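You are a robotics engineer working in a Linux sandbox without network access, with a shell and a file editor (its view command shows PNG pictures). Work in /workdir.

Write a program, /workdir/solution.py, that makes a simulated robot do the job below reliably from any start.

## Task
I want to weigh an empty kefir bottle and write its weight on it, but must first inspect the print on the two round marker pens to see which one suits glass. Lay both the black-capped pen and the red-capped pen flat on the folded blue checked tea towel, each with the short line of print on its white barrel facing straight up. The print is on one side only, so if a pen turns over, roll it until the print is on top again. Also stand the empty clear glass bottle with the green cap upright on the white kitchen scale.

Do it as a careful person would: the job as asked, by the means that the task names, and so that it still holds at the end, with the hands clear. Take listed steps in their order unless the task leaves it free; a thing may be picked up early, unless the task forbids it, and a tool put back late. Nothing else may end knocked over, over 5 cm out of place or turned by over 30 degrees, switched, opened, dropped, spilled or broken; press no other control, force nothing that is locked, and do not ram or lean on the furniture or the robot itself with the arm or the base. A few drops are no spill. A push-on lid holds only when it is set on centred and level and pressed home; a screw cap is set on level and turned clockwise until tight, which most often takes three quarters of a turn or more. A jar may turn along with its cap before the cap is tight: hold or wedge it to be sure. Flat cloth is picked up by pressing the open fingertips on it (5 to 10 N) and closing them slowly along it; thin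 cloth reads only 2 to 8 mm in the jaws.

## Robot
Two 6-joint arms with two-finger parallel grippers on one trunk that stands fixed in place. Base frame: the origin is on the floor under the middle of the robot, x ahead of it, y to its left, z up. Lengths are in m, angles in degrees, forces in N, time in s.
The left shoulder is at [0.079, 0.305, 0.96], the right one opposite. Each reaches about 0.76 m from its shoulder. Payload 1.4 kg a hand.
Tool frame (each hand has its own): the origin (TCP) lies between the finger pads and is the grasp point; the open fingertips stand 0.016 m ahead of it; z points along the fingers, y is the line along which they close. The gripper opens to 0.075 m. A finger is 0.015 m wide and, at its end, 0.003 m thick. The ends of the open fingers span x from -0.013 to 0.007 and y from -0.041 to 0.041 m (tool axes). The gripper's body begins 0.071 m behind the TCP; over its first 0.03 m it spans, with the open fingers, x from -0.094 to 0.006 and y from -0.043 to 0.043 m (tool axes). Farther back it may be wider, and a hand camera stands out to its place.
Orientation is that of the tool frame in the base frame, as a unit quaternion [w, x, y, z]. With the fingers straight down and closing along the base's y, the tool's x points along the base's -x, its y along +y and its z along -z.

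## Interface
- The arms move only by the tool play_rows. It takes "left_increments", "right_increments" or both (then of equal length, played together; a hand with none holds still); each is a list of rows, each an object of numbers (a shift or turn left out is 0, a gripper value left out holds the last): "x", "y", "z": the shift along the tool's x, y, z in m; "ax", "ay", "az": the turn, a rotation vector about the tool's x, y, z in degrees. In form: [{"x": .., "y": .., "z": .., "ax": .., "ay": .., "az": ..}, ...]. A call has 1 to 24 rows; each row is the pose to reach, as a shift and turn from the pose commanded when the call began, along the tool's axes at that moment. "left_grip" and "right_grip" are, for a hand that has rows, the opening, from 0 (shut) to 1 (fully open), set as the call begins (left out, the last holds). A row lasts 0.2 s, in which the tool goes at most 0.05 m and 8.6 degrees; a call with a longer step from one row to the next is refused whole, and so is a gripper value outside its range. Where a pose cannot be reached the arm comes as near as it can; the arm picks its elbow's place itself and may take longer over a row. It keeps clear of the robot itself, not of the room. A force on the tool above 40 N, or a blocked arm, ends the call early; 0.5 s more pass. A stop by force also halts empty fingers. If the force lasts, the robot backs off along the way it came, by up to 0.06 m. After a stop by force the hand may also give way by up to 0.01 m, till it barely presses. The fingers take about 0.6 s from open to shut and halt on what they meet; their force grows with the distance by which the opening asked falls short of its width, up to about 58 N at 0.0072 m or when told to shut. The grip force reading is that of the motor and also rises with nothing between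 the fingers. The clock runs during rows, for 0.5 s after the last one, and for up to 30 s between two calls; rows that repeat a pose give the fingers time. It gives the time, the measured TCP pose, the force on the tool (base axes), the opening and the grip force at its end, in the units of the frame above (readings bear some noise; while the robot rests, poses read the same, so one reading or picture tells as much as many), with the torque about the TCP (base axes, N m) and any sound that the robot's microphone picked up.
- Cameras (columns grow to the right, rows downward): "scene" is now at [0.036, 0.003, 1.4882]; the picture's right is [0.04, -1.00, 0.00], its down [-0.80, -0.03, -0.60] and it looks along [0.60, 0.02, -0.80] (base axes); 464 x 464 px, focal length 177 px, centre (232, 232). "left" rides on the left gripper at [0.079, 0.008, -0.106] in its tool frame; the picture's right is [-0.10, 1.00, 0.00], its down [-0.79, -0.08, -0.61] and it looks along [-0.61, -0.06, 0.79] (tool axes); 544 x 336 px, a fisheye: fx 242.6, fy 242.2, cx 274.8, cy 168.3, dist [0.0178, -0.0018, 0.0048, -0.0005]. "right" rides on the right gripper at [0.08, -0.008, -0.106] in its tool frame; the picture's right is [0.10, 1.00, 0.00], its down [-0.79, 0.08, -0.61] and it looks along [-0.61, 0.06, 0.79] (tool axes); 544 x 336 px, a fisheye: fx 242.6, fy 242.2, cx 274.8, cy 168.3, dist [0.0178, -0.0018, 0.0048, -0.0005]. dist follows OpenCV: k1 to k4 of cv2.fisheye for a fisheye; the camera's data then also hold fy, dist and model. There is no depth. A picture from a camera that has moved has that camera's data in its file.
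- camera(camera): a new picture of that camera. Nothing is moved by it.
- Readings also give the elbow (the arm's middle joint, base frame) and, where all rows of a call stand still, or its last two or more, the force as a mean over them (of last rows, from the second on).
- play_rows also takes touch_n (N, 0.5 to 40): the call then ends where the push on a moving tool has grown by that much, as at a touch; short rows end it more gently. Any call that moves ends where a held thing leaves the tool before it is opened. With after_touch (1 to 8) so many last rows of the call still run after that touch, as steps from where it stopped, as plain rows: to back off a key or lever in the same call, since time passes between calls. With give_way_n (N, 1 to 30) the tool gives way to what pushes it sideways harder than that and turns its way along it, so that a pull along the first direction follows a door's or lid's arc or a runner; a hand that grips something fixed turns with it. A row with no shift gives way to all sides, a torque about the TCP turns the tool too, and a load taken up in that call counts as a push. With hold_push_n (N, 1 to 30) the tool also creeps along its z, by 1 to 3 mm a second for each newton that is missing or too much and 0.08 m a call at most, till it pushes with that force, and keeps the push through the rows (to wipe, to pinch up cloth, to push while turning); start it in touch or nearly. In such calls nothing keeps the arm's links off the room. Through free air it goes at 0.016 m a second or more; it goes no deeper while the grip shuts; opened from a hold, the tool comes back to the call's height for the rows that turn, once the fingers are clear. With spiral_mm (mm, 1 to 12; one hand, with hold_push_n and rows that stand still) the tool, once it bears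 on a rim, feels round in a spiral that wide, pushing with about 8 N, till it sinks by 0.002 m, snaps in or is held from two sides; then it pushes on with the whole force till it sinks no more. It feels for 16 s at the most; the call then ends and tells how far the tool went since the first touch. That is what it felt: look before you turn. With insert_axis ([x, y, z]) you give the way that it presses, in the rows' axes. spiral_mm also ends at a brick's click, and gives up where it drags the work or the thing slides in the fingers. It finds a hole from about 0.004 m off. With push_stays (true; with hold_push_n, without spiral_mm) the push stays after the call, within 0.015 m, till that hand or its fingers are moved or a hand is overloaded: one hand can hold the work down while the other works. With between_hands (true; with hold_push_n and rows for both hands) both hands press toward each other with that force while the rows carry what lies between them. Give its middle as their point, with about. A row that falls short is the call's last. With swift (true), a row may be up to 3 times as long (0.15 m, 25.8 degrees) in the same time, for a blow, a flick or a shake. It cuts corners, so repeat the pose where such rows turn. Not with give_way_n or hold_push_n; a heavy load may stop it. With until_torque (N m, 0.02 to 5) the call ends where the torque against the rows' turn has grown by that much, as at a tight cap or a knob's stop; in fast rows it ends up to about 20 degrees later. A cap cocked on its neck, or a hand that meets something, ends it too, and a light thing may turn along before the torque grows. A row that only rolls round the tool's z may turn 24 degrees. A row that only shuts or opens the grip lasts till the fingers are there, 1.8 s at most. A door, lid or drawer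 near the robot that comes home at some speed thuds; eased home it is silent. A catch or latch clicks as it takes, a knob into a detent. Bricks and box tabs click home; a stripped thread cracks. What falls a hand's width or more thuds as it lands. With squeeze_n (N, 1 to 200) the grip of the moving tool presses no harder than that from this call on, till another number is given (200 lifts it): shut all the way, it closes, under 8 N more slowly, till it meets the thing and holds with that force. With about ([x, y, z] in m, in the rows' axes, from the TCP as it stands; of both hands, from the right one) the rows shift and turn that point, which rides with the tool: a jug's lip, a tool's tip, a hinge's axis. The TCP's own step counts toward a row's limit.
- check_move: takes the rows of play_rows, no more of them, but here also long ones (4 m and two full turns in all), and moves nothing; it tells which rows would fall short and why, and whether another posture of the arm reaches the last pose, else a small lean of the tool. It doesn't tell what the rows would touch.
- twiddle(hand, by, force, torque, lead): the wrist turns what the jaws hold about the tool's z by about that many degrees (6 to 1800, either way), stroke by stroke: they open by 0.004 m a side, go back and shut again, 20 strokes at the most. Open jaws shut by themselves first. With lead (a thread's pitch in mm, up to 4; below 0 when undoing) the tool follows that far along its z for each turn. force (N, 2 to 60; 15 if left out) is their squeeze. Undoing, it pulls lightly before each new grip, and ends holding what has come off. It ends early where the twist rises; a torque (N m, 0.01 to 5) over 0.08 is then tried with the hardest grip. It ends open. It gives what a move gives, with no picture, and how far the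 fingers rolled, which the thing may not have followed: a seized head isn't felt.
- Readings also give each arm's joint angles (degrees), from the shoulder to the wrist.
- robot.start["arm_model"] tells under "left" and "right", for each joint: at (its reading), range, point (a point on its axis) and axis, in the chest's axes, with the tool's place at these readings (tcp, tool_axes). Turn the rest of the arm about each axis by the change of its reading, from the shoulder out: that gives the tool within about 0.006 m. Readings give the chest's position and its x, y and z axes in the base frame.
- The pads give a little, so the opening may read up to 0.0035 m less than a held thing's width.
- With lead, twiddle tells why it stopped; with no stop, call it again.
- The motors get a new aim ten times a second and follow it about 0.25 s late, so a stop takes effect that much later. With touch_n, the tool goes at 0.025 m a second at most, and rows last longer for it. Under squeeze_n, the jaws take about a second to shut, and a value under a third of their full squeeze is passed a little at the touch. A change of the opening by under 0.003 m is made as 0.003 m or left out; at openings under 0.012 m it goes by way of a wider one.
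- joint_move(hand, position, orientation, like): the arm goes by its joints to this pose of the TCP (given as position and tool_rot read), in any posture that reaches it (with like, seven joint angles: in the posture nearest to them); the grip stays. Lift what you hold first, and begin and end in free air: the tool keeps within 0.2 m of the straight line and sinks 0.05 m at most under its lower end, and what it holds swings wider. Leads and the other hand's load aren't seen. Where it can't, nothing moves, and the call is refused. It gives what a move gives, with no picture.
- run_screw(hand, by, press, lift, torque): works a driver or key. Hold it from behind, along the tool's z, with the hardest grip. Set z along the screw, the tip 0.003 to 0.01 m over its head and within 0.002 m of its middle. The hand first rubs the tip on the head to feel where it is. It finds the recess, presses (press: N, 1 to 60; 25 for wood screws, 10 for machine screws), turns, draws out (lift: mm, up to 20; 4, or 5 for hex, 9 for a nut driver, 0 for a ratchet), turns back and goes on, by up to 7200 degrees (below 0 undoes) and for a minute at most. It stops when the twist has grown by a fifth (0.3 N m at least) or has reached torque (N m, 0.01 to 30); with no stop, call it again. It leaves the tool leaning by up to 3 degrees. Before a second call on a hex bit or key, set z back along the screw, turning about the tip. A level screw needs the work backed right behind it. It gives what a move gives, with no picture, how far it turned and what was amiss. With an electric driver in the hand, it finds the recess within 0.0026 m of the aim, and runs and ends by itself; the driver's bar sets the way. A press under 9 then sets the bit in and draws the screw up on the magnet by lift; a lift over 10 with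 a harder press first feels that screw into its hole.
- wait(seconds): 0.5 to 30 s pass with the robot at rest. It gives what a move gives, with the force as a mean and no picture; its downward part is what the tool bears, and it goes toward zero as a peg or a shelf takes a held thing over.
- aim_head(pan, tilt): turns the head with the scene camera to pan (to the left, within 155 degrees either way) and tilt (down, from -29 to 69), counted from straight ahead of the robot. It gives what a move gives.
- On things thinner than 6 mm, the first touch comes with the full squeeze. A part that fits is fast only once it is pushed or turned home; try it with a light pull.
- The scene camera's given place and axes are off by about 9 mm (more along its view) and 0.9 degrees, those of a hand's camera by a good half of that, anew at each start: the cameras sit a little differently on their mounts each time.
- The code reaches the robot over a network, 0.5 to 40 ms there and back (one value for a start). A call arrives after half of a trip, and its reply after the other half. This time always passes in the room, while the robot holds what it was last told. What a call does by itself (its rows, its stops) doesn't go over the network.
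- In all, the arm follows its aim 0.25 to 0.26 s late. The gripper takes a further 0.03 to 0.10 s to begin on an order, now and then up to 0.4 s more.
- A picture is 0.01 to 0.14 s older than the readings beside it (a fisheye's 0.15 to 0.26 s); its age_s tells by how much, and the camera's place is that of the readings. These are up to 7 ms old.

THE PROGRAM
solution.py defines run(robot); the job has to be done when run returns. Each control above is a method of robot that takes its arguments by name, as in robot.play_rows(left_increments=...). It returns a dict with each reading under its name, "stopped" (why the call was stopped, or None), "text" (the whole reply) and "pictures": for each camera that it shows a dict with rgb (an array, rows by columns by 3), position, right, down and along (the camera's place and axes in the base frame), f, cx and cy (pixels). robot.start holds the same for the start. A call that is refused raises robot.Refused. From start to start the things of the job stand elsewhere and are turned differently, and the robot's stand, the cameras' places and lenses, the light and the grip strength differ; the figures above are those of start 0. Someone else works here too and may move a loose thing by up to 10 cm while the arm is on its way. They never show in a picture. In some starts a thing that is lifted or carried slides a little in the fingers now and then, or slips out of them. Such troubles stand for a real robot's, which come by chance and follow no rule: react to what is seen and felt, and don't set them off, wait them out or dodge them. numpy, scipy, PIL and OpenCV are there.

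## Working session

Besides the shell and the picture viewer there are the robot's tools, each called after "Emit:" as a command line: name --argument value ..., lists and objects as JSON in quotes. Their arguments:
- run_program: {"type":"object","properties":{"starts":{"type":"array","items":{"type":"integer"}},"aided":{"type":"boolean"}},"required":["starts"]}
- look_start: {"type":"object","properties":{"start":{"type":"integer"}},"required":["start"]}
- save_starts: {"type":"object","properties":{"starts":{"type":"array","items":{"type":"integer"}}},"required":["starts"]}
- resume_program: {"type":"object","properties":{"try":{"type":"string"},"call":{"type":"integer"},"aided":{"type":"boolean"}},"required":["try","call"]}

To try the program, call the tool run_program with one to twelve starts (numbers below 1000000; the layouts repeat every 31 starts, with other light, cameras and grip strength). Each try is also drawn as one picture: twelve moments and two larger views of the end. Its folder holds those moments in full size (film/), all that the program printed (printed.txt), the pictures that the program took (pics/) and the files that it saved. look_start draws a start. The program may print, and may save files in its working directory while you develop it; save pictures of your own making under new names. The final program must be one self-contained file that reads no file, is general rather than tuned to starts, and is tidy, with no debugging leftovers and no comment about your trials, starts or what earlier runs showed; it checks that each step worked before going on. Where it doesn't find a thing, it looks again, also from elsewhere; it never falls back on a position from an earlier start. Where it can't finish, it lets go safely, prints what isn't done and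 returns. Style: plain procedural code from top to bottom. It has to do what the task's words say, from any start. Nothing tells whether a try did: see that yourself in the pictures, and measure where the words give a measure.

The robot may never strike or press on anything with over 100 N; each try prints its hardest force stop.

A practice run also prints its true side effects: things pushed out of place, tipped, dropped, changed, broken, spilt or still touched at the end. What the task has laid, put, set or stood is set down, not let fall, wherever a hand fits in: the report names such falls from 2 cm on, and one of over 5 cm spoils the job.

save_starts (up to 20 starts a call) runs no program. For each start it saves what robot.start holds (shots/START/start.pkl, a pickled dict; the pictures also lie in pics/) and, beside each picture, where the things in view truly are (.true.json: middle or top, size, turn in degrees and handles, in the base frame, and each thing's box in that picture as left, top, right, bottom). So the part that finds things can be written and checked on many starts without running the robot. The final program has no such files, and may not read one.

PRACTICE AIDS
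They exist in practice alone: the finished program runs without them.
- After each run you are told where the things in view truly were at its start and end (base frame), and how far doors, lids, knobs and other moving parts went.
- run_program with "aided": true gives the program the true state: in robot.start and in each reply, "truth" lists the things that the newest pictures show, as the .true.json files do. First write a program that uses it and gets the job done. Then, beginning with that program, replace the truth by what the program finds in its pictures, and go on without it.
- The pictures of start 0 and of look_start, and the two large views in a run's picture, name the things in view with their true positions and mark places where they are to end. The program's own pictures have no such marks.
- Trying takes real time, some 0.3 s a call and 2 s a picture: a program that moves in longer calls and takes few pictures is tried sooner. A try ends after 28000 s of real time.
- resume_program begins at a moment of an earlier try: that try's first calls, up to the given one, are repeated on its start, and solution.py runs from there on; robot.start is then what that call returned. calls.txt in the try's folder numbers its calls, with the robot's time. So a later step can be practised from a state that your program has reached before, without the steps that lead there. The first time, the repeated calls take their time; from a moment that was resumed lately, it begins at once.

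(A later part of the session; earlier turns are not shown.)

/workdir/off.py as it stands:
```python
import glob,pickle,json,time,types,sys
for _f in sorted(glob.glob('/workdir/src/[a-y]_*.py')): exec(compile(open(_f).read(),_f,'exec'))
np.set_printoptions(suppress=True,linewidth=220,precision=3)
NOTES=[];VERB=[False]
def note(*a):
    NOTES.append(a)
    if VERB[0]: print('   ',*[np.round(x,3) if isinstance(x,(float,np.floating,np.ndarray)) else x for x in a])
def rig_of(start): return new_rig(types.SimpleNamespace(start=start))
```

```bash
cd /workdir && sed -n 125,250p src/b_vision.py
```

```text
    image, seen = from_above(make_view(rig, name, picture), COUNTER_Z, 0.3)
    middle = (np.abs(MAP_XY[..., 0] - 0.63) < 0.22) & (np.abs(MAP_XY[..., 1]) < 0.6)
    colours = image[middle & (seen > 0)]
    gain = GRANITE_COLOUR / np.median(colours, 0)
    granite = colour_classes(colours * gain)['granite'] > 0.5
    rig['gain'][name] = GRANITE_COLOUR / np.median(colours[granite], 0)


def fit_outline(image, clear, outline, spread, reaches):
    """Fits the parameters of a model to the edges of a shape that is brighter than its ground.

    outline(parameters) gives pixels on the edge, pixels a little farther along it and pixels
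    inside.  spread tells how far each parameter is expected to be from 0, and reaches how many
    pixels are searched in each round.  Returns the parameters and the share of edges that fit.
    """
    spread = np.r_[spread, 0.5]
    values = np.zeros(len(spread))
    for reach in reaches:
        edge, ahead, inside = outline(values[:-1])
        inward = unit(ahead - edge) @ np.array([[0.0, 1.0], [-1.0, 0.0]])
        inward *= np.sign(((inside - edge) * inward).sum(1))[:, None]
        steps = np.arange(-reach, reach + 0.01, 0.2)
        probes = edge[:, None] + steps[:, None] * inward[:, None]
        rise = sample(image, probes + inward[:, None]) - sample(image, probes - inward[:, None])
        rise *= sample(clear, probes + 2 * inward[:, None]) > 0.99
        best = (rise * (1 - 0.3 * (steps / reach) ** 4)).argmax(1)
        found = edge + steps[best, None] * inward
        weight = ramp(rise[np.arange(len(best)), best], 0.02, 0.1)

        def misses(trial):
            blur_bias = trial[-1]
            return ((outline(trial[:-1])[0] - found) * inward).sum(1) + blur_bias

        for _ in range(2):
            trust = weight / np.hypot(1.0, misses(values) / (0.25 * reach))
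            values = least_squares(lambda trial: np.r_[trust * misses(trial), trial / spread],
                                   values, x_scale=spread, max_nfev=6).x
    return values[:-1], np.mean((np.abs(misses(values)) < 1.0) & (weight > 0.3))


# ---------------------------------------------------------------- where the hands truly are

def finger_edges(opening):
    """Tool-frame points on the outline of the fingers, farther along it, and inside it."""
    rows = []
    for side in (-1, 1):
        def outer(z):
            thickness = np.interp(z, FINGER_Z, FINGER_THICKNESS)
            return np.c_[np.full(len(z), 0.007), side * (opening / 2 + thickness), z]

        def inner(z):
            gap = opening / 2 + 0.052 * (0.016 - z)
            return np.c_[np.interp(z, FINGER_Z, FINGER_FLARE), side * gap, z]

        z = np.linspace(-0.038, 0.013, 40)
        rows += [(outer(z), outer(z + 0.002), inner(z)), (inner(z), inner(z + 0.002), outer(z))]
        end = np.tile([0.007, side * (opening / 2 + 0.0012), 0.016], (3, 1))
        rows.append((end, end + [0.0, 0.001, 0.0], end - [0.0, 0.0, 0.005]))
    return np.concatenate([np.array(row) for row in rows], 1)


def calibrate_mount(rig, hand, picture):
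    """Finds from the outline of the fingers how the camera sits on the hand."""
    view = make_view(rig, hand, picture)
    place, axes = rig['mount'][hand]
    darkness = 1.0 - np.sqrt(blur(view['image'][..., 0], 0.7))
    edges = finger_edges(rig['now'][hand + '_opening'])

    def outline(values):
        return project(dict(view, place=place + values[:3], axes=from_rotvec(values[3:]) @ axes),
                       edges)

    edge, ahead, inside = outline(np.zeros(6))
    inward = unit(ahead - edge) @ np.array([[0.0, 1.0], [-1.0, 0.0]])
    inward *= 3 * np.sign(((inside - edge) * inward).sum(1))[:, None]
    shifts = np.mgrid[-15:16, -15:16, -7:8].reshape(3, -1).T * [0.0015, 0.0015, 0.004] @ axes.T
    pixels = project(dict(view, place=place, axes=axes), edges[0] - shifts[:, None])
    contrast = sample(darkness, pixels + inward) - sample(darkness, pixels - inward)
    place = place + shifts[np.minimum(contrast, 0.25).sum(1).argmax()]
    values, fitting = fit_outline(darkness, np.ones_like(darkness), outline,
                                  [0.01, 0.01, 0.01, 0.4, 0.4, 0.4], (6, 3, 2))
    note('mount', hand, (place + values[:3] - rig['mount'][hand][0]) * 1e3, values[3:], fitting)  # DEV
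    if fitting > 0.7:
        rig['mount'][hand] = (place + values[:3], from_rotvec(values[3:]) @ axes)
    return fitting > 0.7


def speckles(view, softness):
    """The counter's pattern from above, freed of light and shade, and where it is seen."""
    image, seen = from_above(view, COUNTER_Z, 0.24)
    granite = colour_classes(blur(image, 1.5))['granite'] > 0.5
    mask = morph(morph(granite, cv2.MORPH_CLOSE, 5) * seen, cv2.MORPH_ERODE, 5)
    grey = np.log(image[..., :2].mean(-1) + 0.08) * mask
    fine, coarse = (blur(grey, sigma) / (blur(mask, sigma) + 1e-4) for sigma in (softness, 5.0))
    return (fine - coarse) * mask, mask


def match_speckles(rig, view, reach, stride):
    """Pairs of camera-frame rays and the places on the map that they show."""
    pattern, mask = speckles(view, 1.2)
    half = 11
    wide = half + reach
    filled = cv2.blur(mask, (2 * half + 1, 2 * half + 1))[wide:-wide:stride, wide:-wide:stride]
    seen_at, found_at = [], []
    for i, j in np.argwhere(filled > 0.7) * stride + wide:
        score = cv2.matchTemplate(rig['map'][i - wide:i + wide + 1, j - wide:j + wide + 1],
                                  pattern[i - half:i + half + 1, j - half:j + half + 1],
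                                  cv2.TM_CCORR_NORMED)
        a, b = np.unravel_index(score.argmax(), score.shape)
        if 0.5 < score[a, b] < 0.999 and 0 < min(a, b) and max(a, b) < 2 * reach:
            before = np.array([score[a - 1, b], score[a, b - 1]])
            after = np.array([score[a + 1, b], score[a, b + 1]])
            between = (before - after) / (2 * (before + after - 2 * score[a, b]) - 1e-9)
            seen_at.append(MAP_XY[i, j])
            found_at.append(MAP_XY[i, j] + CELL * (np.array([a, b]) + between - reach))
    if len(seen_at) < 15:
        return None
    seen_at, found_at = np.array(seen_at), np.array(found_at)
    agree = cv2.findHomography(seen_at / CELL, found_at / CELL, cv2.RANSAC, 1.0)[1]
    if agree is None or agree.sum() < max(15, 0.25 * len(seen_at)):
        return None
    agree = agree.ravel() > 0
    rays = (at_height(seen_at[agree], COUNTER_Z) - view['place']) @ view['axes']
    return rays, at_height(found_at[agree], COUNTER_Z)
```

```bash
cd /workdir && ls runs | tail -12; ls runs/016_start202 runs/016_start202/pics | head -60; grep -v -e settle -e locate runs/016_start202/notes.txt | cut -c1-260 | sed -n 1,110p
```

```text
015_start139
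015_start147
015_start149
015_start150
015_start152
015_start153
016_start134
016_start201
016_start202
016_start203
016_start204
016_start205
runs/016_start202:
calls.txt
film
film.png
log.pkl
notes.txt
pics
printed.txt
solution.py

runs/016_start202/pics:
000_left.json
000_left.png
000_right.json
000_right.png
000_scene.json
000_scene.png
008_scene.json
008_scene.png
010_scene.json
010_scene.png
014_left.json
014_left.png
020_right.json
020_right.png
024_scene.json
024_scene.png
028_right.json
028_right.png
034_right.json
034_right.png
042_right.json
042_right.png
058_scene.json
058_scene.png
061_scene.json
061_scene.png
065_left.json
065_left.png
071_left.json
071_left.png
077_left.json
077_left.png
097_scene.json
097_scene.png
101_left.json
101_left.png
104_left.json
104_left.png
110_left.json
110_left.png
116_left.json
116_left.png
126_left.json
126_left.png
132_left.json
132_left.png
142_right.json
142_right.png
147_right.json
1 1.9 travel left [0.2464 0.5222 1.05] gap 1 detour 0.0000
3 6.8 travel right [0.2464 -0.5222 1.05] gap 1 detour 0.0000
6 11.8 CAM scene pen[0.552, -0.337, 0.919] y-117 t0 tow[0.575, -0.141, 0.918] y-152 t0 pen[0.564, 0.128, 0.919] y9 t0 bot[0.727, 0.102, 1.023] y61 t0
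8 14.1 CAM scene pen[0.552, -0.337, 0.919] y-117 t0 tow[0.575, -0.141, 0.918] y-152 t0 pen[0.564, 0.128, 0.919] y9 t0 bot[0.727, 0.102, 1.023] y61 t0
8 14.1 slab towel 0.8991 [0.595 -0.138] 28
8 14.1 slab scale 0.919 [0.592 0.28] 1
8 14.1 cap [0.8057 0.6683 1.131] 2.276
8 14.1 cap [0.7538 -0.485 1.131] 1.463
8 14.1 cap [0.7535 0.1106 1.131] 0.1571
8 14.1 cap [0.3399 0.1777 1.131] 1.688
8 14.1 spot black 0.6492 [0.5721 -0.3338] 240
8 14.1 spot red 0.9112 [0.5913 0.1371] 9
8 14.1 bowl 0.1714 [0.804 0.23] 0.08307
8 14.1 travel left [0.538 0.1534 0.995] gap 0.1304 detour 0.0000
11 24.1 CAM left pen[0.552, -0.337, 0.919] y-117 t0 tow[0.575, -0.141, 0.918] y-152 t0 pen[0.564, 0.128, 0.919] y9 t0 bot[0.727, 0.102, 1.023] y61 t0
11 24.1 mount left [8.117 7.22 5.484] [-0.1203 0.01569 0.01418] 0.9699
11 24.1 travel left [0.2464 0.5222 1.05] gap 0.132 detour 0.0000
12 29.1 travel right [0.5222 -0.3305 0.995] gap 0.401 detour 0.0000
15 34.6 CAM right pen[0.552, -0.337, 0.919] y-117 t0 tow[0.575, -0.141, 0.918] y-152 t0 pen[0.564, 0.128, 0.919] y9 t0 bot[0.727, 0.102, 1.023] y61 t0
15 34.6 mount right [1.994 -1.511 -3.492] [-0.3449 -0.1494 0.1328] 0.9277
15 34.6 travel right [0.2464 -0.5222 1.05] gap 0.4106 detour 0.0000
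16 38.8 level [-0.1474 1.443]
16 38.8 spot red 0.9318 [0.5619 0.1309] 9
16 38.8 align 0 -0.024 [1 0.0000]
16 38.8 ink 0.3458 10.15 -35.85
16 38.8 pen [0.5569 0.1313 0.9186] 9.189 pitch -0.02458 stretch 0.9954 fit 1 roll 2.664
16 38.8 spot black 0.7217 [0.5493 -0.3252] 240
16 38.8 align 0 -0.016 [1 0.0000]
16 38.8 ink 0.364 6.946 38.95
16 38.8 pen [0.5483 -0.3288 0.9187] -116.6 pitch 0.06098 stretch 0.9994 fit 1 roll -2.278
18 44.5 CAM scene pen[0.552, -0.337, 0.919] y-117 t0 tow[0.575, -0.141, 0.918] y-152 t0 pen[0.564, 0.128, 0.919] y9 t0 bot[0.727, 0.102, 1.023] y61 t0
18 44.5 slab towel 0.8416 [0.568 -0.1352] 28
18 44.5 slab scale 0.864 [0.564 0.272] 0.0000
18 44.5 cap [0.758 0.6342 1.131] 1.944
18 44.5 cap [0.7161 -0.4672 1.131] 1.264
18 44.5 cap [0.7131 0.1048 1.131] 0.05183
18 44.5 cap [0.3246 0.1735 1.131] 1.737
18 44.5 spot black 0.6503 [0.5473 -0.3287] 241
18 44.5 spot red 0.8916 [0.5636 0.1332] 8
18 44.5 bowl 0.1843 [0.768 0.222] 0.08401
18 44.5 plan black cost=3.22 hand=right grip=[180 30 -4 0.0000] goal=towel centre=[0.5481 -0.1237 0.9352] heading=240
18 44.5 travel right [0.5122 -0.323 0.9786] gap 0.3935 detour 0.0000
21 55.1 CAM right pen[0.552, -0.337, 0.919] y-117 t0 tow[0.575, -0.141, 0.918] y-152 t0 pen[0.564, 0.128, 0.919] y9 t0 bot[0.727, 0.102, 1.023] y61 t0
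21 55.1 spot black 0.9187 [0.5539 -0.3209] 243
21 55.1 align 0 -0.011 [1 0.0000]
21 55.1 ink 0.3853 8.4 16.4
21 55.1 pen [0.549 -0.3291 0.9186] -116.6 pitch 0.295 stretch 0.9999 fit 0.9625 roll -0.9299
26 62.0 CAM right pen[0.552, -0.337, 0.919] y-117 t0 tow[0.575, -0.141, 0.918] y-152 t0 pen[0.564, 0.128, 0.919] y9 t0 bot[0.727, 0.102, 1.023] y61 t0
26 62.0 ink 0.3083 7.054 -2.946
26 62.0 pen [0.5492 -0.3289 0.9186] -116.6 pitch 0.5341 stretch 0.9999 fit 0.95 roll -0.6894
32 69.3 CAM right pen[0.552, -0.337, 0.919] y-117 t0 tow[0.575, -0.141, 0.918] y-152 t0 pen[0.564, 0.128, 0.919] y9 t0 bot[0.727, 0.102, 1.023] y61 t0
32 69.3 ink 0.2525 4.814 -5.186
32 69.3 pen [0.5495 -0.329 0.9186] -116.4 pitch 0.4046 stretch 1 fit 0.8125 roll -1.189
37 76.0 STOPPED x: injected drop of the pen 0.3077
42 82.1 travel right [0.2464 -0.5222 1.05] gap 0.2862 detour 0.0000
45 89.6 CAM scene pen[0.269, -0.2, 0.008] y58 t54 tow[0.575, -0.141, 0.918] y-152 t0 pen[0.564, 0.128, 0.919] y9 t0 bot[0.727, 0.102, 1.023] y61 t0
45 89.6 slab towel 0.8439 [0.568 -0.1351] 28
45 89.6 slab scale 0.8641 [0.564 0.272] 0.0000
45 89.6 cap [0.757 0.6347 1.131] 1.953
45 89.6 cap [0.7161 -0.4672 1.131] 1.264
45 89.6 cap [0.7131 0.1048 1.131] 0.05204
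45 89.6 cap [0.3246 0.1735 1.131] 1.737
45 89.6 spot black 0.4549 [0.8601 -0.4321] -3
45 89.6 spot red 0.891 [0.5636 0.1332] 9
45 89.6 bowl 0.1843 [0.768 0.222] 0.08368
45 89.6 plan black cost=inf
47 95.0 CAM scene pen[0.269, -0.2, 0.008] y58 t54 tow[0.575, -0.141, 0.918] y-152 t0 pen[0.564, 0.128, 0.919] y9 t0 bot[0.727, 0.102, 1.023] y61 t0
47 95.0 slab towel 0.8436 [0.568 -0.1351] 28
47 95.0 slab scale 0.8643 [0.564 0.272] 0.0000
47 95.0 cap [0.7579 0.6341 1.131] 1.944
47 95.0 cap [0.7161 -0.4672 1.131] 1.264
47 95.0 cap [0.7131 0.1048 1.131] 0.0523
47 95.0 cap [0.3247 0.1736 1.131] 1.736
47 95.0 spot black 0.4516 [0.8601 -0.432] -3
47 95.0 spot red 0.8904 [0.5636 0.1332] 8
47 95.0 bowl 0.1844 [0.768 0.222] 0.08334
47 95.0 plan red cost=6.199 hand=left grip=[0.0000 30 -4 0.0000] goal=counter centre=[0.46 -0.0000 0.9187] heading=0.0000
47 95.0 travel left [0.547 0.1179 0.9786] gap 0.08437 detour 0.0000
50 106.3 CAM left pen[0.269, -0.2, 0.008] y58 t54 tow[0.575, -0.141, 0.918] y-152 t0 pen[0.564, 0.128, 0.919] y9 t0 bot[0.727, 0.102, 1.023] y61 t0
50 106.3 spot red 0.8533 [0.5656 0.1335] 9
50 106.3 align 0 -0.028 [1 0.0000]
50 106.3 ink 0.3894 9.265 -4.735
50 106.3 pen [0.557 0.1316 0.9186] 9.424 pitch -0.1628 stretch 0.9999 fit 1 roll 1.011
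55 112.9 CAM left pen[0.269, -0.2, 0.008] y58 t54 tow[0.575, -0.141, 0.918] y-152 t0 pen[0.564, 0.128, 0.919] y9 t0 bot[0.727, 0.102, 1.023] y61 t0
55 112.9 ink 0.3963 10.81 -13.19
55 112.9 pen [0.5569 0.1316 0.9187] 9.352 pitch -0.1633 stretch 1 fit 1 roll 2.264
60 119.2 CAM left pen[0.269, -0.2, 0.008] y58 t54 tow[0.575, -0.141, 0.918] y-152 t0 pen[0.564, 0.128, 0.919] y9 t0 bot[0.727, 0.102, 1.023] y61 t0
60 119.2 ink 0.4053 9.814 -18.19
60 119.2 pen [0.5563 0.1312 0.9188] 9.166 pitch -0.1749 stretch 1 fit 1 roll 2.403
69 129.0 STOPPED x: injected drop of the pen 0.1
74 135.1 travel left [0.2464 0.5222 1.05] gap 0.1471 detour 0.0000
77 141.5 CAM scene pen[0.269, -0.2, 0.008] y58 t54 tow[0.575, -0.141, 0.918] y-152 t0 pen[0.546, 0.116, 0.92] y8 t36 bot[0.727, 0.102, 1.023] y61 t0
77 141.5 slab towel 0.844 [0.568 -0.1351] 28
77 141.5 slab scale 0.8634 [0.564 0.272] 0.0000
77 141.5 cap [0.7581 0.6342 1.131] 1.945
77 141.5 cap [0.7161 -0.4672 1.131] 1.264
77 141.5 cap [0.7131 0.1048 1.131] 0.05187
77 141.5 cap [0.3246 0.1736 1.131] 1.736
77 141.5 spot black 0.4554 [0.8601 -0.432] -3
77 141.5 spot red 0.89 [0.5452 0.1205] 8
77 141.5 bowl 0.1843 [0.768 0.222] 0.08399
77 141.5 plan red cost=5.81 hand=left grip=[0.0000 30 0.0000 0.0000] goal=counter centre=[0.46 -0.0000 0.9187] heading=0.0000
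77 141.5 travel left [0.5288 0.1057 0.9786] gap 0.1058 detour 0.0000
80 153.1 CAM left pen[0.269, -0.2, 0.008] y58 t54 tow[0.575, -0.141, 0.918] y-152 t0 pen[0.546, 0.116, 0.92] y8 t36 bot[0.727, 0.102, 1.023] y61 t0
80 153.1 spot red 0.8582 [0.5491 0.1211] 8
80 153.1 align 0 -0.028 [1 0.0000]
80 153.1 ink 0.4256 -27.57 -3.568
80 153.1 pen [0.5398 0.1195 0.9187] 8.476 pitch -0.1247 stretch 1 fit 1 roll -37.84
80 153.1 travel left [0.5242 0.08091 0.9886] gap 0.1085 detour 0.0000
83 157.2 CAM left pen[0.269, -0.2, 0.008] y58 t54 tow[0.575, -0.141, 0.918] y-152 t0 pen[0.546, 0.116, 0.92] y8 t36 bot[0.727, 0.102, 1.023] y61 t0
```

View /workdir/runs/016_start202/film.png

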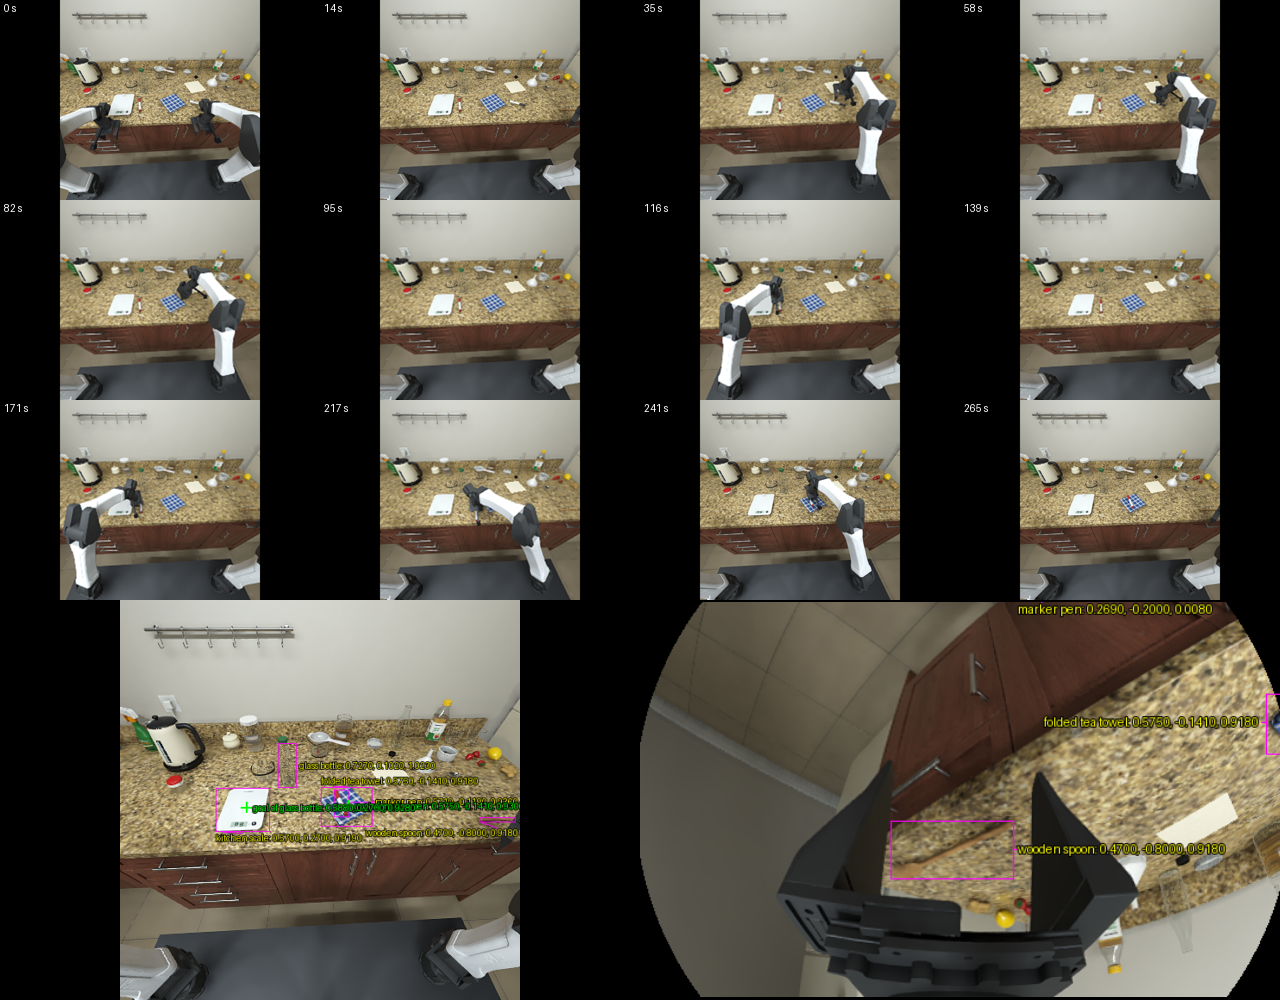

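```bash
cd /workdir && cat tl.py | head -30; python3 tl.py 016_start202 right 33 44; sed -n 35,48p runs/016_start202/calls.txt | cut -c1-250
```

```text
from off import *
L=pickle.load(open(f'runs/{sys.argv[1]}/log.pkl','rb'));h=sys.argv[2];a,b=int(sys.argv[3]),int(sys.argv[4])
rp=lambda r:read_pose({'now':r},h);aim=rp(L[0][2])
for i,(n,k,r) in enumerate(L):
    if n=='play_rows' and h+'_increments' in k:
        w=k[h+'_increments'][-1];aim=(aim[0]+aim[1]@[w['x'],w['y'],w['z']],aim[1]@from_rotvec([w['ax'],w['ay'],w['az']]))
        p,R=rp(r)
        if r['stopped']: aim=(p,R)
        if a<=i<=b: print(i,'p',np.round(p*1e3,1),'aim-p',np.round((aim[0]-p)*1e3,1),'rot',np.round(to_rotvec(R.T@aim[1]),1),'tilt %.1f'%(90+np.degrees(np.arcsin(R[2,2]))),'dj',np.round(joints_for(h,*aim)-joints_for(h,p,R),1)[1:4],'F',r[h+'_wrist_force'],r[h+'_opening'],r.get('sound',''))
    elif n=='camera' and a<=i<=b: print(i,k['camera'],[(x['centre'],x['tilt']) for x in r.get('truth',[]) if x['name'] in('glass bottle','green bottle cap')])
33 p [ 549.6 -344.3  933.8] aim-p [ 0.2 -0.4  4.7] rot [ 0.6 -0.5 -0.1] tilt 29.2 dj [-0.9  0.6 -0.6] F [-2.2, 1.0, -1.9] 0.027 
34 p [ 548.2 -344.5  929.1] aim-p [0.6 0.6 3.9] rot [ 0.5 -0.6 -0.3] tilt 29.2 dj [-0.7  0.5 -0.5] F [11.6, -2.4, 2.2] 0.027 
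35 p [ 547.7 -344.6  928.6] aim-p [1.1 0.7 4.4] rot [ 0.4 -0.6 -0.2] tilt 29.1 dj [-0.5  0.  -0.2] F [11.4, -1.6, 2.0] 0.0159 
36 p [ 547.8 -344.1  928.3] aim-p [1.  0.2 4.7] rot [ 0.5 -0.6 -0.2] tilt 29.2 dj [-0.6  0.1 -0.3] F [4.8, -1.4, 0.7] 0.0159 
37 p [ 547.9 -344.5  974.3] aim-p [ 0.9  0.6 -3.2] rot [-0.3  0.   0.1] tilt 29.8 dj [ 0.5 -0.1 -0.1] F [-9.5, 0.8, -4.5] 0.0159 
38 p [ 548.8 -271.5  961.5] aim-p [-0.8  0.   6.6] rot [ 0.7 -0.3 -0.2] tilt 29.2 dj [-1.1  0.5 -0.3] F [13.3, -1.2, 2.7] 0.0159 
39 p [ 545.8 -210.7  960.2] aim-p [ 1.5 -0.5  5.3] rot [ 0.6  0.  -0.2] tilt 29.4 dj [ 0.  -1.2  0.7] F [4.3, 0.3, 2.0] 0.0297 
40 p [ 546.2 -210.6  962.3] aim-p [ 1.1 -0.6  3.2] rot [ 0.3 -0.1 -0.2] tilt 29.2 dj [ 0.  -0.7  0.4] F [0.1, -0.1, 0.4] 0.0 
41 p [ 546.2 -211.   962.4] aim-p [ 1.1 -0.2  3.1] rot [ 0.3 -0.1 -0.2] tilt 29.2 dj [ 0.  -0.7  0.3] F [2.9, 0.4, 1.6] 0.0339 
42 p [ 545.7 -211.   997.9] aim-p [ 0.5  0.  -4.1] rot [-0.6  0.7  0.3] tilt 30.0 dj [ 1.4 -1.6  1.2] F [-8.3, -0.2, -3.2] 0.0339 
43 p [ 248.9 -530.5 1048.8] aim-p [-0.2 -1.7  0. ] rot [0.1 0.3 0.4] tilt 14.2 dj [ 0.5 -0.6  0.3] F [-2.6, 2.8, -3.7] 0.0339 
35 73.0 s play_rows
36 73.8 s play_rows
37 76.0 s play_rows
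38 77.6 s play_rows
39 78.8 s play_rows
40 80.1 s play_rows
41 81.0 s play_rows
42 82.1 s play_rows
43 87.5 s play_rows
44 89.6 s wait
45 89.6 s camera
46 95.0 s wait
47 95.0 s camera
48 104.1 s play_rows
```

```bash
cd /workdir && python3 - <<'E'
import pickle
L=pickle.load(open('runs/016_start202/log.pkl','rb'))
base=set(L[36][2].keys())
for i in range(37,47):
    n,k,r=L[i]
    print(i,n,r.get('time_s'),{x:str(r[x])[:200] for x in r if x not in base}, r.get('stopped'), [ (t['centre'],t['tilt']) for t in r.get('truth',[]) if t['name']=='marker pen'])
E
cat story.py | head -30; python3 story.py 016_start201 0 400 | cut -c1-220
```

```text
37 play_rows 76.0 {} None [([0.552, -0.337, 0.966], 3), ([0.564, 0.128, 0.919], 0)]
38 play_rows 77.6 {} None [([0.553, -0.265, 0.952], 1), ([0.564, 0.128, 0.919], 0)]
39 play_rows 78.8 {} None [([0.551, -0.233, 0.935], 5), ([0.564, 0.128, 0.919], 0)]
40 play_rows 80.1 {} None [([0.493, -0.206, 0.928], 74), ([0.564, 0.128, 0.919], 0)]
41 play_rows 81.0 {} None [([0.401, -0.166, 0.92], 33), ([0.564, 0.128, 0.919], 0)]
42 play_rows 82.1 {'heard': 'thud'} None [([0.266, -0.191, 0.03], 17), ([0.564, 0.128, 0.919], 0)]
43 play_rows 87.5 {} None [([0.269, -0.2, 0.008], 54), ([0.564, 0.128, 0.919], 0)]
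44 wait 89.6 {} None [([0.269, -0.2, 0.008], 54), ([0.564, 0.128, 0.919], 0)]
45 camera None {'taken': ''} None [([0.269, -0.2, 0.008], 54), ([0.564, 0.128, 0.919], 0)]
46 wait 95.0 {} None [([0.269, -0.2, 0.008], 54), ([0.564, 0.128, 0.919], 0)]
import sys,re
# story.py run first last : per pen move: plan, true tilts at the inspection, measured roll, laying
N=open(f'runs/{sys.argv[1]}/notes.txt').read().split('\n');out=[];cur=None
for l in N:
    w=l.split(' ',2)
    if len(w)<3: continue
    t=w[2]
    if re.match('plan (black|red)',t):
        m=re.match(r'plan (\w+) cost=(\S+)(?: hand=(\w)\w+ grip=(\[.*?\]) goal=(\w))?',t);cur=[w[0],m[1][0],m[2][:3],m[3] or '',(m[4] or '').replace('0.0000','0'),m[5] or ''];out.append(cur);first=True
    elif cur is None: continue
    elif t.startswith('plan bottle'): cur=None
    elif t.startswith('CAM') and 'scene' not in t: last='t'+'/'.join(re.findall(r'pen\[.*?\] y-?\d+ t(\d+)',t));(cur.append(last) if last not in cur[-6:] else 0)
    elif t.startswith('ink') and first: cur.append('ink(%.2f,%.0f,%.0f)'%tuple(map(float,t.split()[1:])))
    elif t.startswith('pen ') and first: r=t.split()[-1];cur.append('roll '+r[:5]+' fit '+t.split()[-3][:4]);first=False
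    elif t.startswith('laying'): x=t.split();cur.append('lay %.0f>%.0f lean %.0f'%(float(x[1]),float(x[2]),float(x[4])))
    elif t.startswith('STOP'): cur.append('STOP')
for c in out[int(sys.argv[2]):int(sys.argv[3])]: print(*c)
16 b 1.8 r [0 14 0 0] t t0/0 ink(0.38,15,5) roll 1.735 fit 0.71
19 b 0.8 r [0 10 0 0] t t0/0 ink(0.35,14,6) roll 1.043 fit 1 STOP
43 b 1.4 r [0 10 0 0] t t0/0 ink(0.20,16,10) roll 4.275 fit 1 t1/0 lay 1>1 lean 0
74 b 0.0 r [0 10 0 0] t t0/0 ink(0.28,16,12) roll 1.693 fit 0.95
81 r 3.1 l [0 34 0 0] t t0/0 ink(0.40,13,5) roll 0.374 fit 1 STOP
107 r 2.4 l [0 30 0 0] t t0/54 ink(0.40,-47,5) roll -58.1 fit 0.96 lay -53>28 lean 14 t0/23
145 r 1.1 r [0 14 0 0] t t0/36 ink(0.28,-30,16) roll -40.3 fit 0.98 t0/37 lay -37>38 lean 0
181 r 0.2 r [0 18 0 0] t t0/36 ink(0.29,-30,14) roll -39.1 fit 0.97 t0/37 lay -36>40 lean 0
217 r 0.2 r [0 18 0 0] t t0/36 ink(0.21,-30,14) roll -38.9 fit 0.96 lay -36>39 lean 0
253 r 0.2 r [0 18 0 0] t t0/36 ink(0.30,-29,13) roll -38.8 fit 1 lay -36>38 lean 0
289 r 0.2 r [0 18 0 0] t t0/36 ink(0.23,-31,13) roll -38.8 fit 0.96 t0/34 lay -29>0 lean 18 t0/4
328 r 0.2 r [0 18 0 0] t t0/0 ink(0.33,9,15) roll 0.486 fit 0.98
335 b 1.0 r [0 10 0 0] t t0/0 ink(0.17,15,15) roll 2.57 fit 0.91
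```

```bash
cd /workdir && awk '$1>=181 && $1<=217' runs/016_start201/notes.txt | cut -c1-200; echo; awk '$1>=300 && $1<=322' runs/016_start201/notes.txt | grep -e held -e laying -e settle | cut -c1-200
```

```text
181 287.1 plan red cost=0.2553 hand=right grip=[0.0000 18 0.0000 0.0000] goal=towel centre=[0.4239 -0.07129 0.9352] heading=348
182 288.2 travel right [0.4047 -0.09801 0.9951] gap 0.1517 detour 0.0000
185 291.4 CAM right pen[0.418, -0.112, 0.936] y-12 t0 tow[0.422, -0.09, 0.918] y-39 t0 pen[0.426, -0.067, 0.936] y-13 t36 bot[0.679, -0.016, 1.023] y95 t0
185 291.4 locate right 1164 [-1.604 -4.224 -0.1183] [0.5536 -1.27 -6.004]
185 291.4 spot red 0.8286 [0.434 -0.07213] 347
185 291.4 align 0 -0.029 [1 0.0000]
185 291.4 ink 0.2877 -30.47 13.53
185 291.4 pen [0.4244 -0.07171 0.9352] -11.9 pitch -0.01865 stretch 1 fit 0.975 roll -39.11
186 293.4 travel right [0.3892 -0.1312 1.005] gap 0.1824 detour 0.0000
189 296.6 CAM right pen[0.418, -0.112, 0.936] y-12 t0 tow[0.422, -0.09, 0.918] y-39 t0 pen[0.426, -0.067, 0.936] y-13 t36 bot[0.679, -0.016, 1.023] y95 t0
189 296.6 locate right 1408 [-1.145 -4.336 0.3478] [0.4256 -1.376 -5.979]
189 296.6 spot red 0.3856 [0.4008 -0.06435] 172
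191 301.8   settle 1.974 [1.779 1.659 -1.922] [0.3054 -0.1021 0.3156]
193 303.9 CAM right pen[0.418, -0.112, 0.936] y-12 t0 tow[0.422, -0.09, 0.918] y-39 t0 pen[0.426, -0.067, 0.936] y-13 t36 bot[0.679, -0.016, 1.023] y95 t0
193 303.9 locate right 866 [-0.6398 -6.357 0.3633] [0.4924 -1.319 -5.715]
193 303.9 ink 0.3375 -31.01 4.988
193 303.9 pen [0.4243 -0.0719 0.9352] -12.12 pitch -0.1225 stretch 1 fit 0.9875 roll -39.49
194 305.3   settle 2.905 [0.3144 2.997 -21.14] [0.2737 -0.05756 0.03705]
195 307.0   settle -0.1104 [-1.386 0.1966 -3.343] [0.2737 -0.05756 0.03705]
196 307.9   settle -1.024 [-0.1856 -1.003 1.757] [-0.1993 0.3178 -0.132]
198 310.0 CAM right pen[0.418, -0.112, 0.936] y-12 t0 tow[0.422, -0.09, 0.918] y-39 t0 pen[0.426, -0.067, 0.936] y-13 t36 bot[0.679, -0.016, 1.023] y95 t0
198 310.0 locate right 590 [-0.7213 -6.616 0.3832] [0.5635 -1.389 -5.766]
198 310.0 ink 0.3217 -31.41 2.586
198 310.0 pen [0.4241 -0.07199 0.9354] -12.16 pitch -0.1043 stretch 1 fit 1 roll -39.34
199 311.4   settle -0.3473 [0.2787 -0.4284 -1.925] [-0.3802 0.2774 -0.02292]
200 312.3   settle -0.3101 [-0.4213 -0.2284 -1.625] [-0.1799 0.1481 -0.1712]
201 313.2   settle 0.4022 [0.6787 0.2716 0.9753] [-0.2453 -0.07855 0.2038]
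204 316.4 travel right [0.4217 -0.07084 0.9615] gap 0.1408 detour 0.0000
207 319.4 CAM right pen[0.418, -0.112, 0.936] y-12 t0 tow[0.422, -0.09, 0.918] y-39 t0 pen[0.426, -0.067, 0.955] y-13 t37 bot[0.679, -0.016, 1.023] y95 t0
207 319.4 locate right 734 [-1.066 -5.853 0.3298] [0.5609 -1.375 -5.916]
209 322.0 CAM scene pen[0.418, -0.112, 0.936] y-12 t0 tow[0.422, -0.09, 0.918] y-39 t0 pen[0.426, -0.067, 0.955] y-13 t37 bot[0.679, -0.016, 1.023] y95 t0
209 322.0 slab towel 0.6929 [0.4206 -0.09508] 50
209 322.0 held [1.235 0.1502 7.518] [0.6834 0.0000 9.041] pitch -0.7576 -0.1111 fit 0.6625
209 322.0 laying -36.19 39.95 lean 0.0032
210 323.6   settle 0.692 [0.8617 0.4804 -8.124] [-0.2727 -0.8698 0.0755]
211 324.7   settle -1.156 [0.2617 -1.22 -2.324] [0.4677 0.3531 -0.08183]
212 325.6   settle -0.2997 [-0.3383 -0.2196 -1.524] [0.4456 0.3672 -0.2112]
213 326.5 devlook down 0.0157 [0.4229 -0.07115 0.9441]
214 326.5 CAM right pen[0.418, -0.112, 0.936] y-12 t0 tow[0.422, -0.09, 0.918] y-39 t0 pen[0.428, -0.067, 0.937] y-13 t36 bot[0.679, -0.016, 1.023] y95 t0
217 330.4 plan red cost=0.2554 hand=right grip=[0.0000 18 0.0000 0.0000] goal=towel centre=[0.4239 -0.07129 0.9352] heading=348

300 434.2   settle -13.64 [-15.13 -10.68 0.551] [2.926 2.747 -1.685]
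301 435.1   settle -13.77 [-15.03 -10.88 0.451] [2.946 2.876 -1.589]
305 439.4   settle -9.706 [-14.73 -9.894 -16.22] [2.648 2.893 -1.256]
306 441.4   settle -3.825 [-2.933 -2.294 4.383] [0.06393 0.4561 -0.01415]
307 442.5   settle 0.5093 [1.267 1.306 3.983] [-0.7401 -0.3925 0.3453]
311 446.9   settle -0.1641 [-0.1358 -1.631 -6.05] [-0.0030 -0.07104 -0.3474]
312 448.1   settle -0.2131 [0.7642 -0.431 -0.1504] [-0.06976 -0.16 -0.07632]
320 457.2 held [2.319 -0.1028 12.37] [1.731 0.0000 13.59] pitch 1.304 2.023 fit 0.7875
320 457.2 laying -29.25 0.0000 lean 17.99
321 460.7   settle -1.614 [-0.1619 -0.2266 -4.697] [-1.152 -0.4209 -0.1266]
322 461.8   settle -1.842 [0.1381 -0.2266 -5.097] [1.024 0.211 -0.1134]
```

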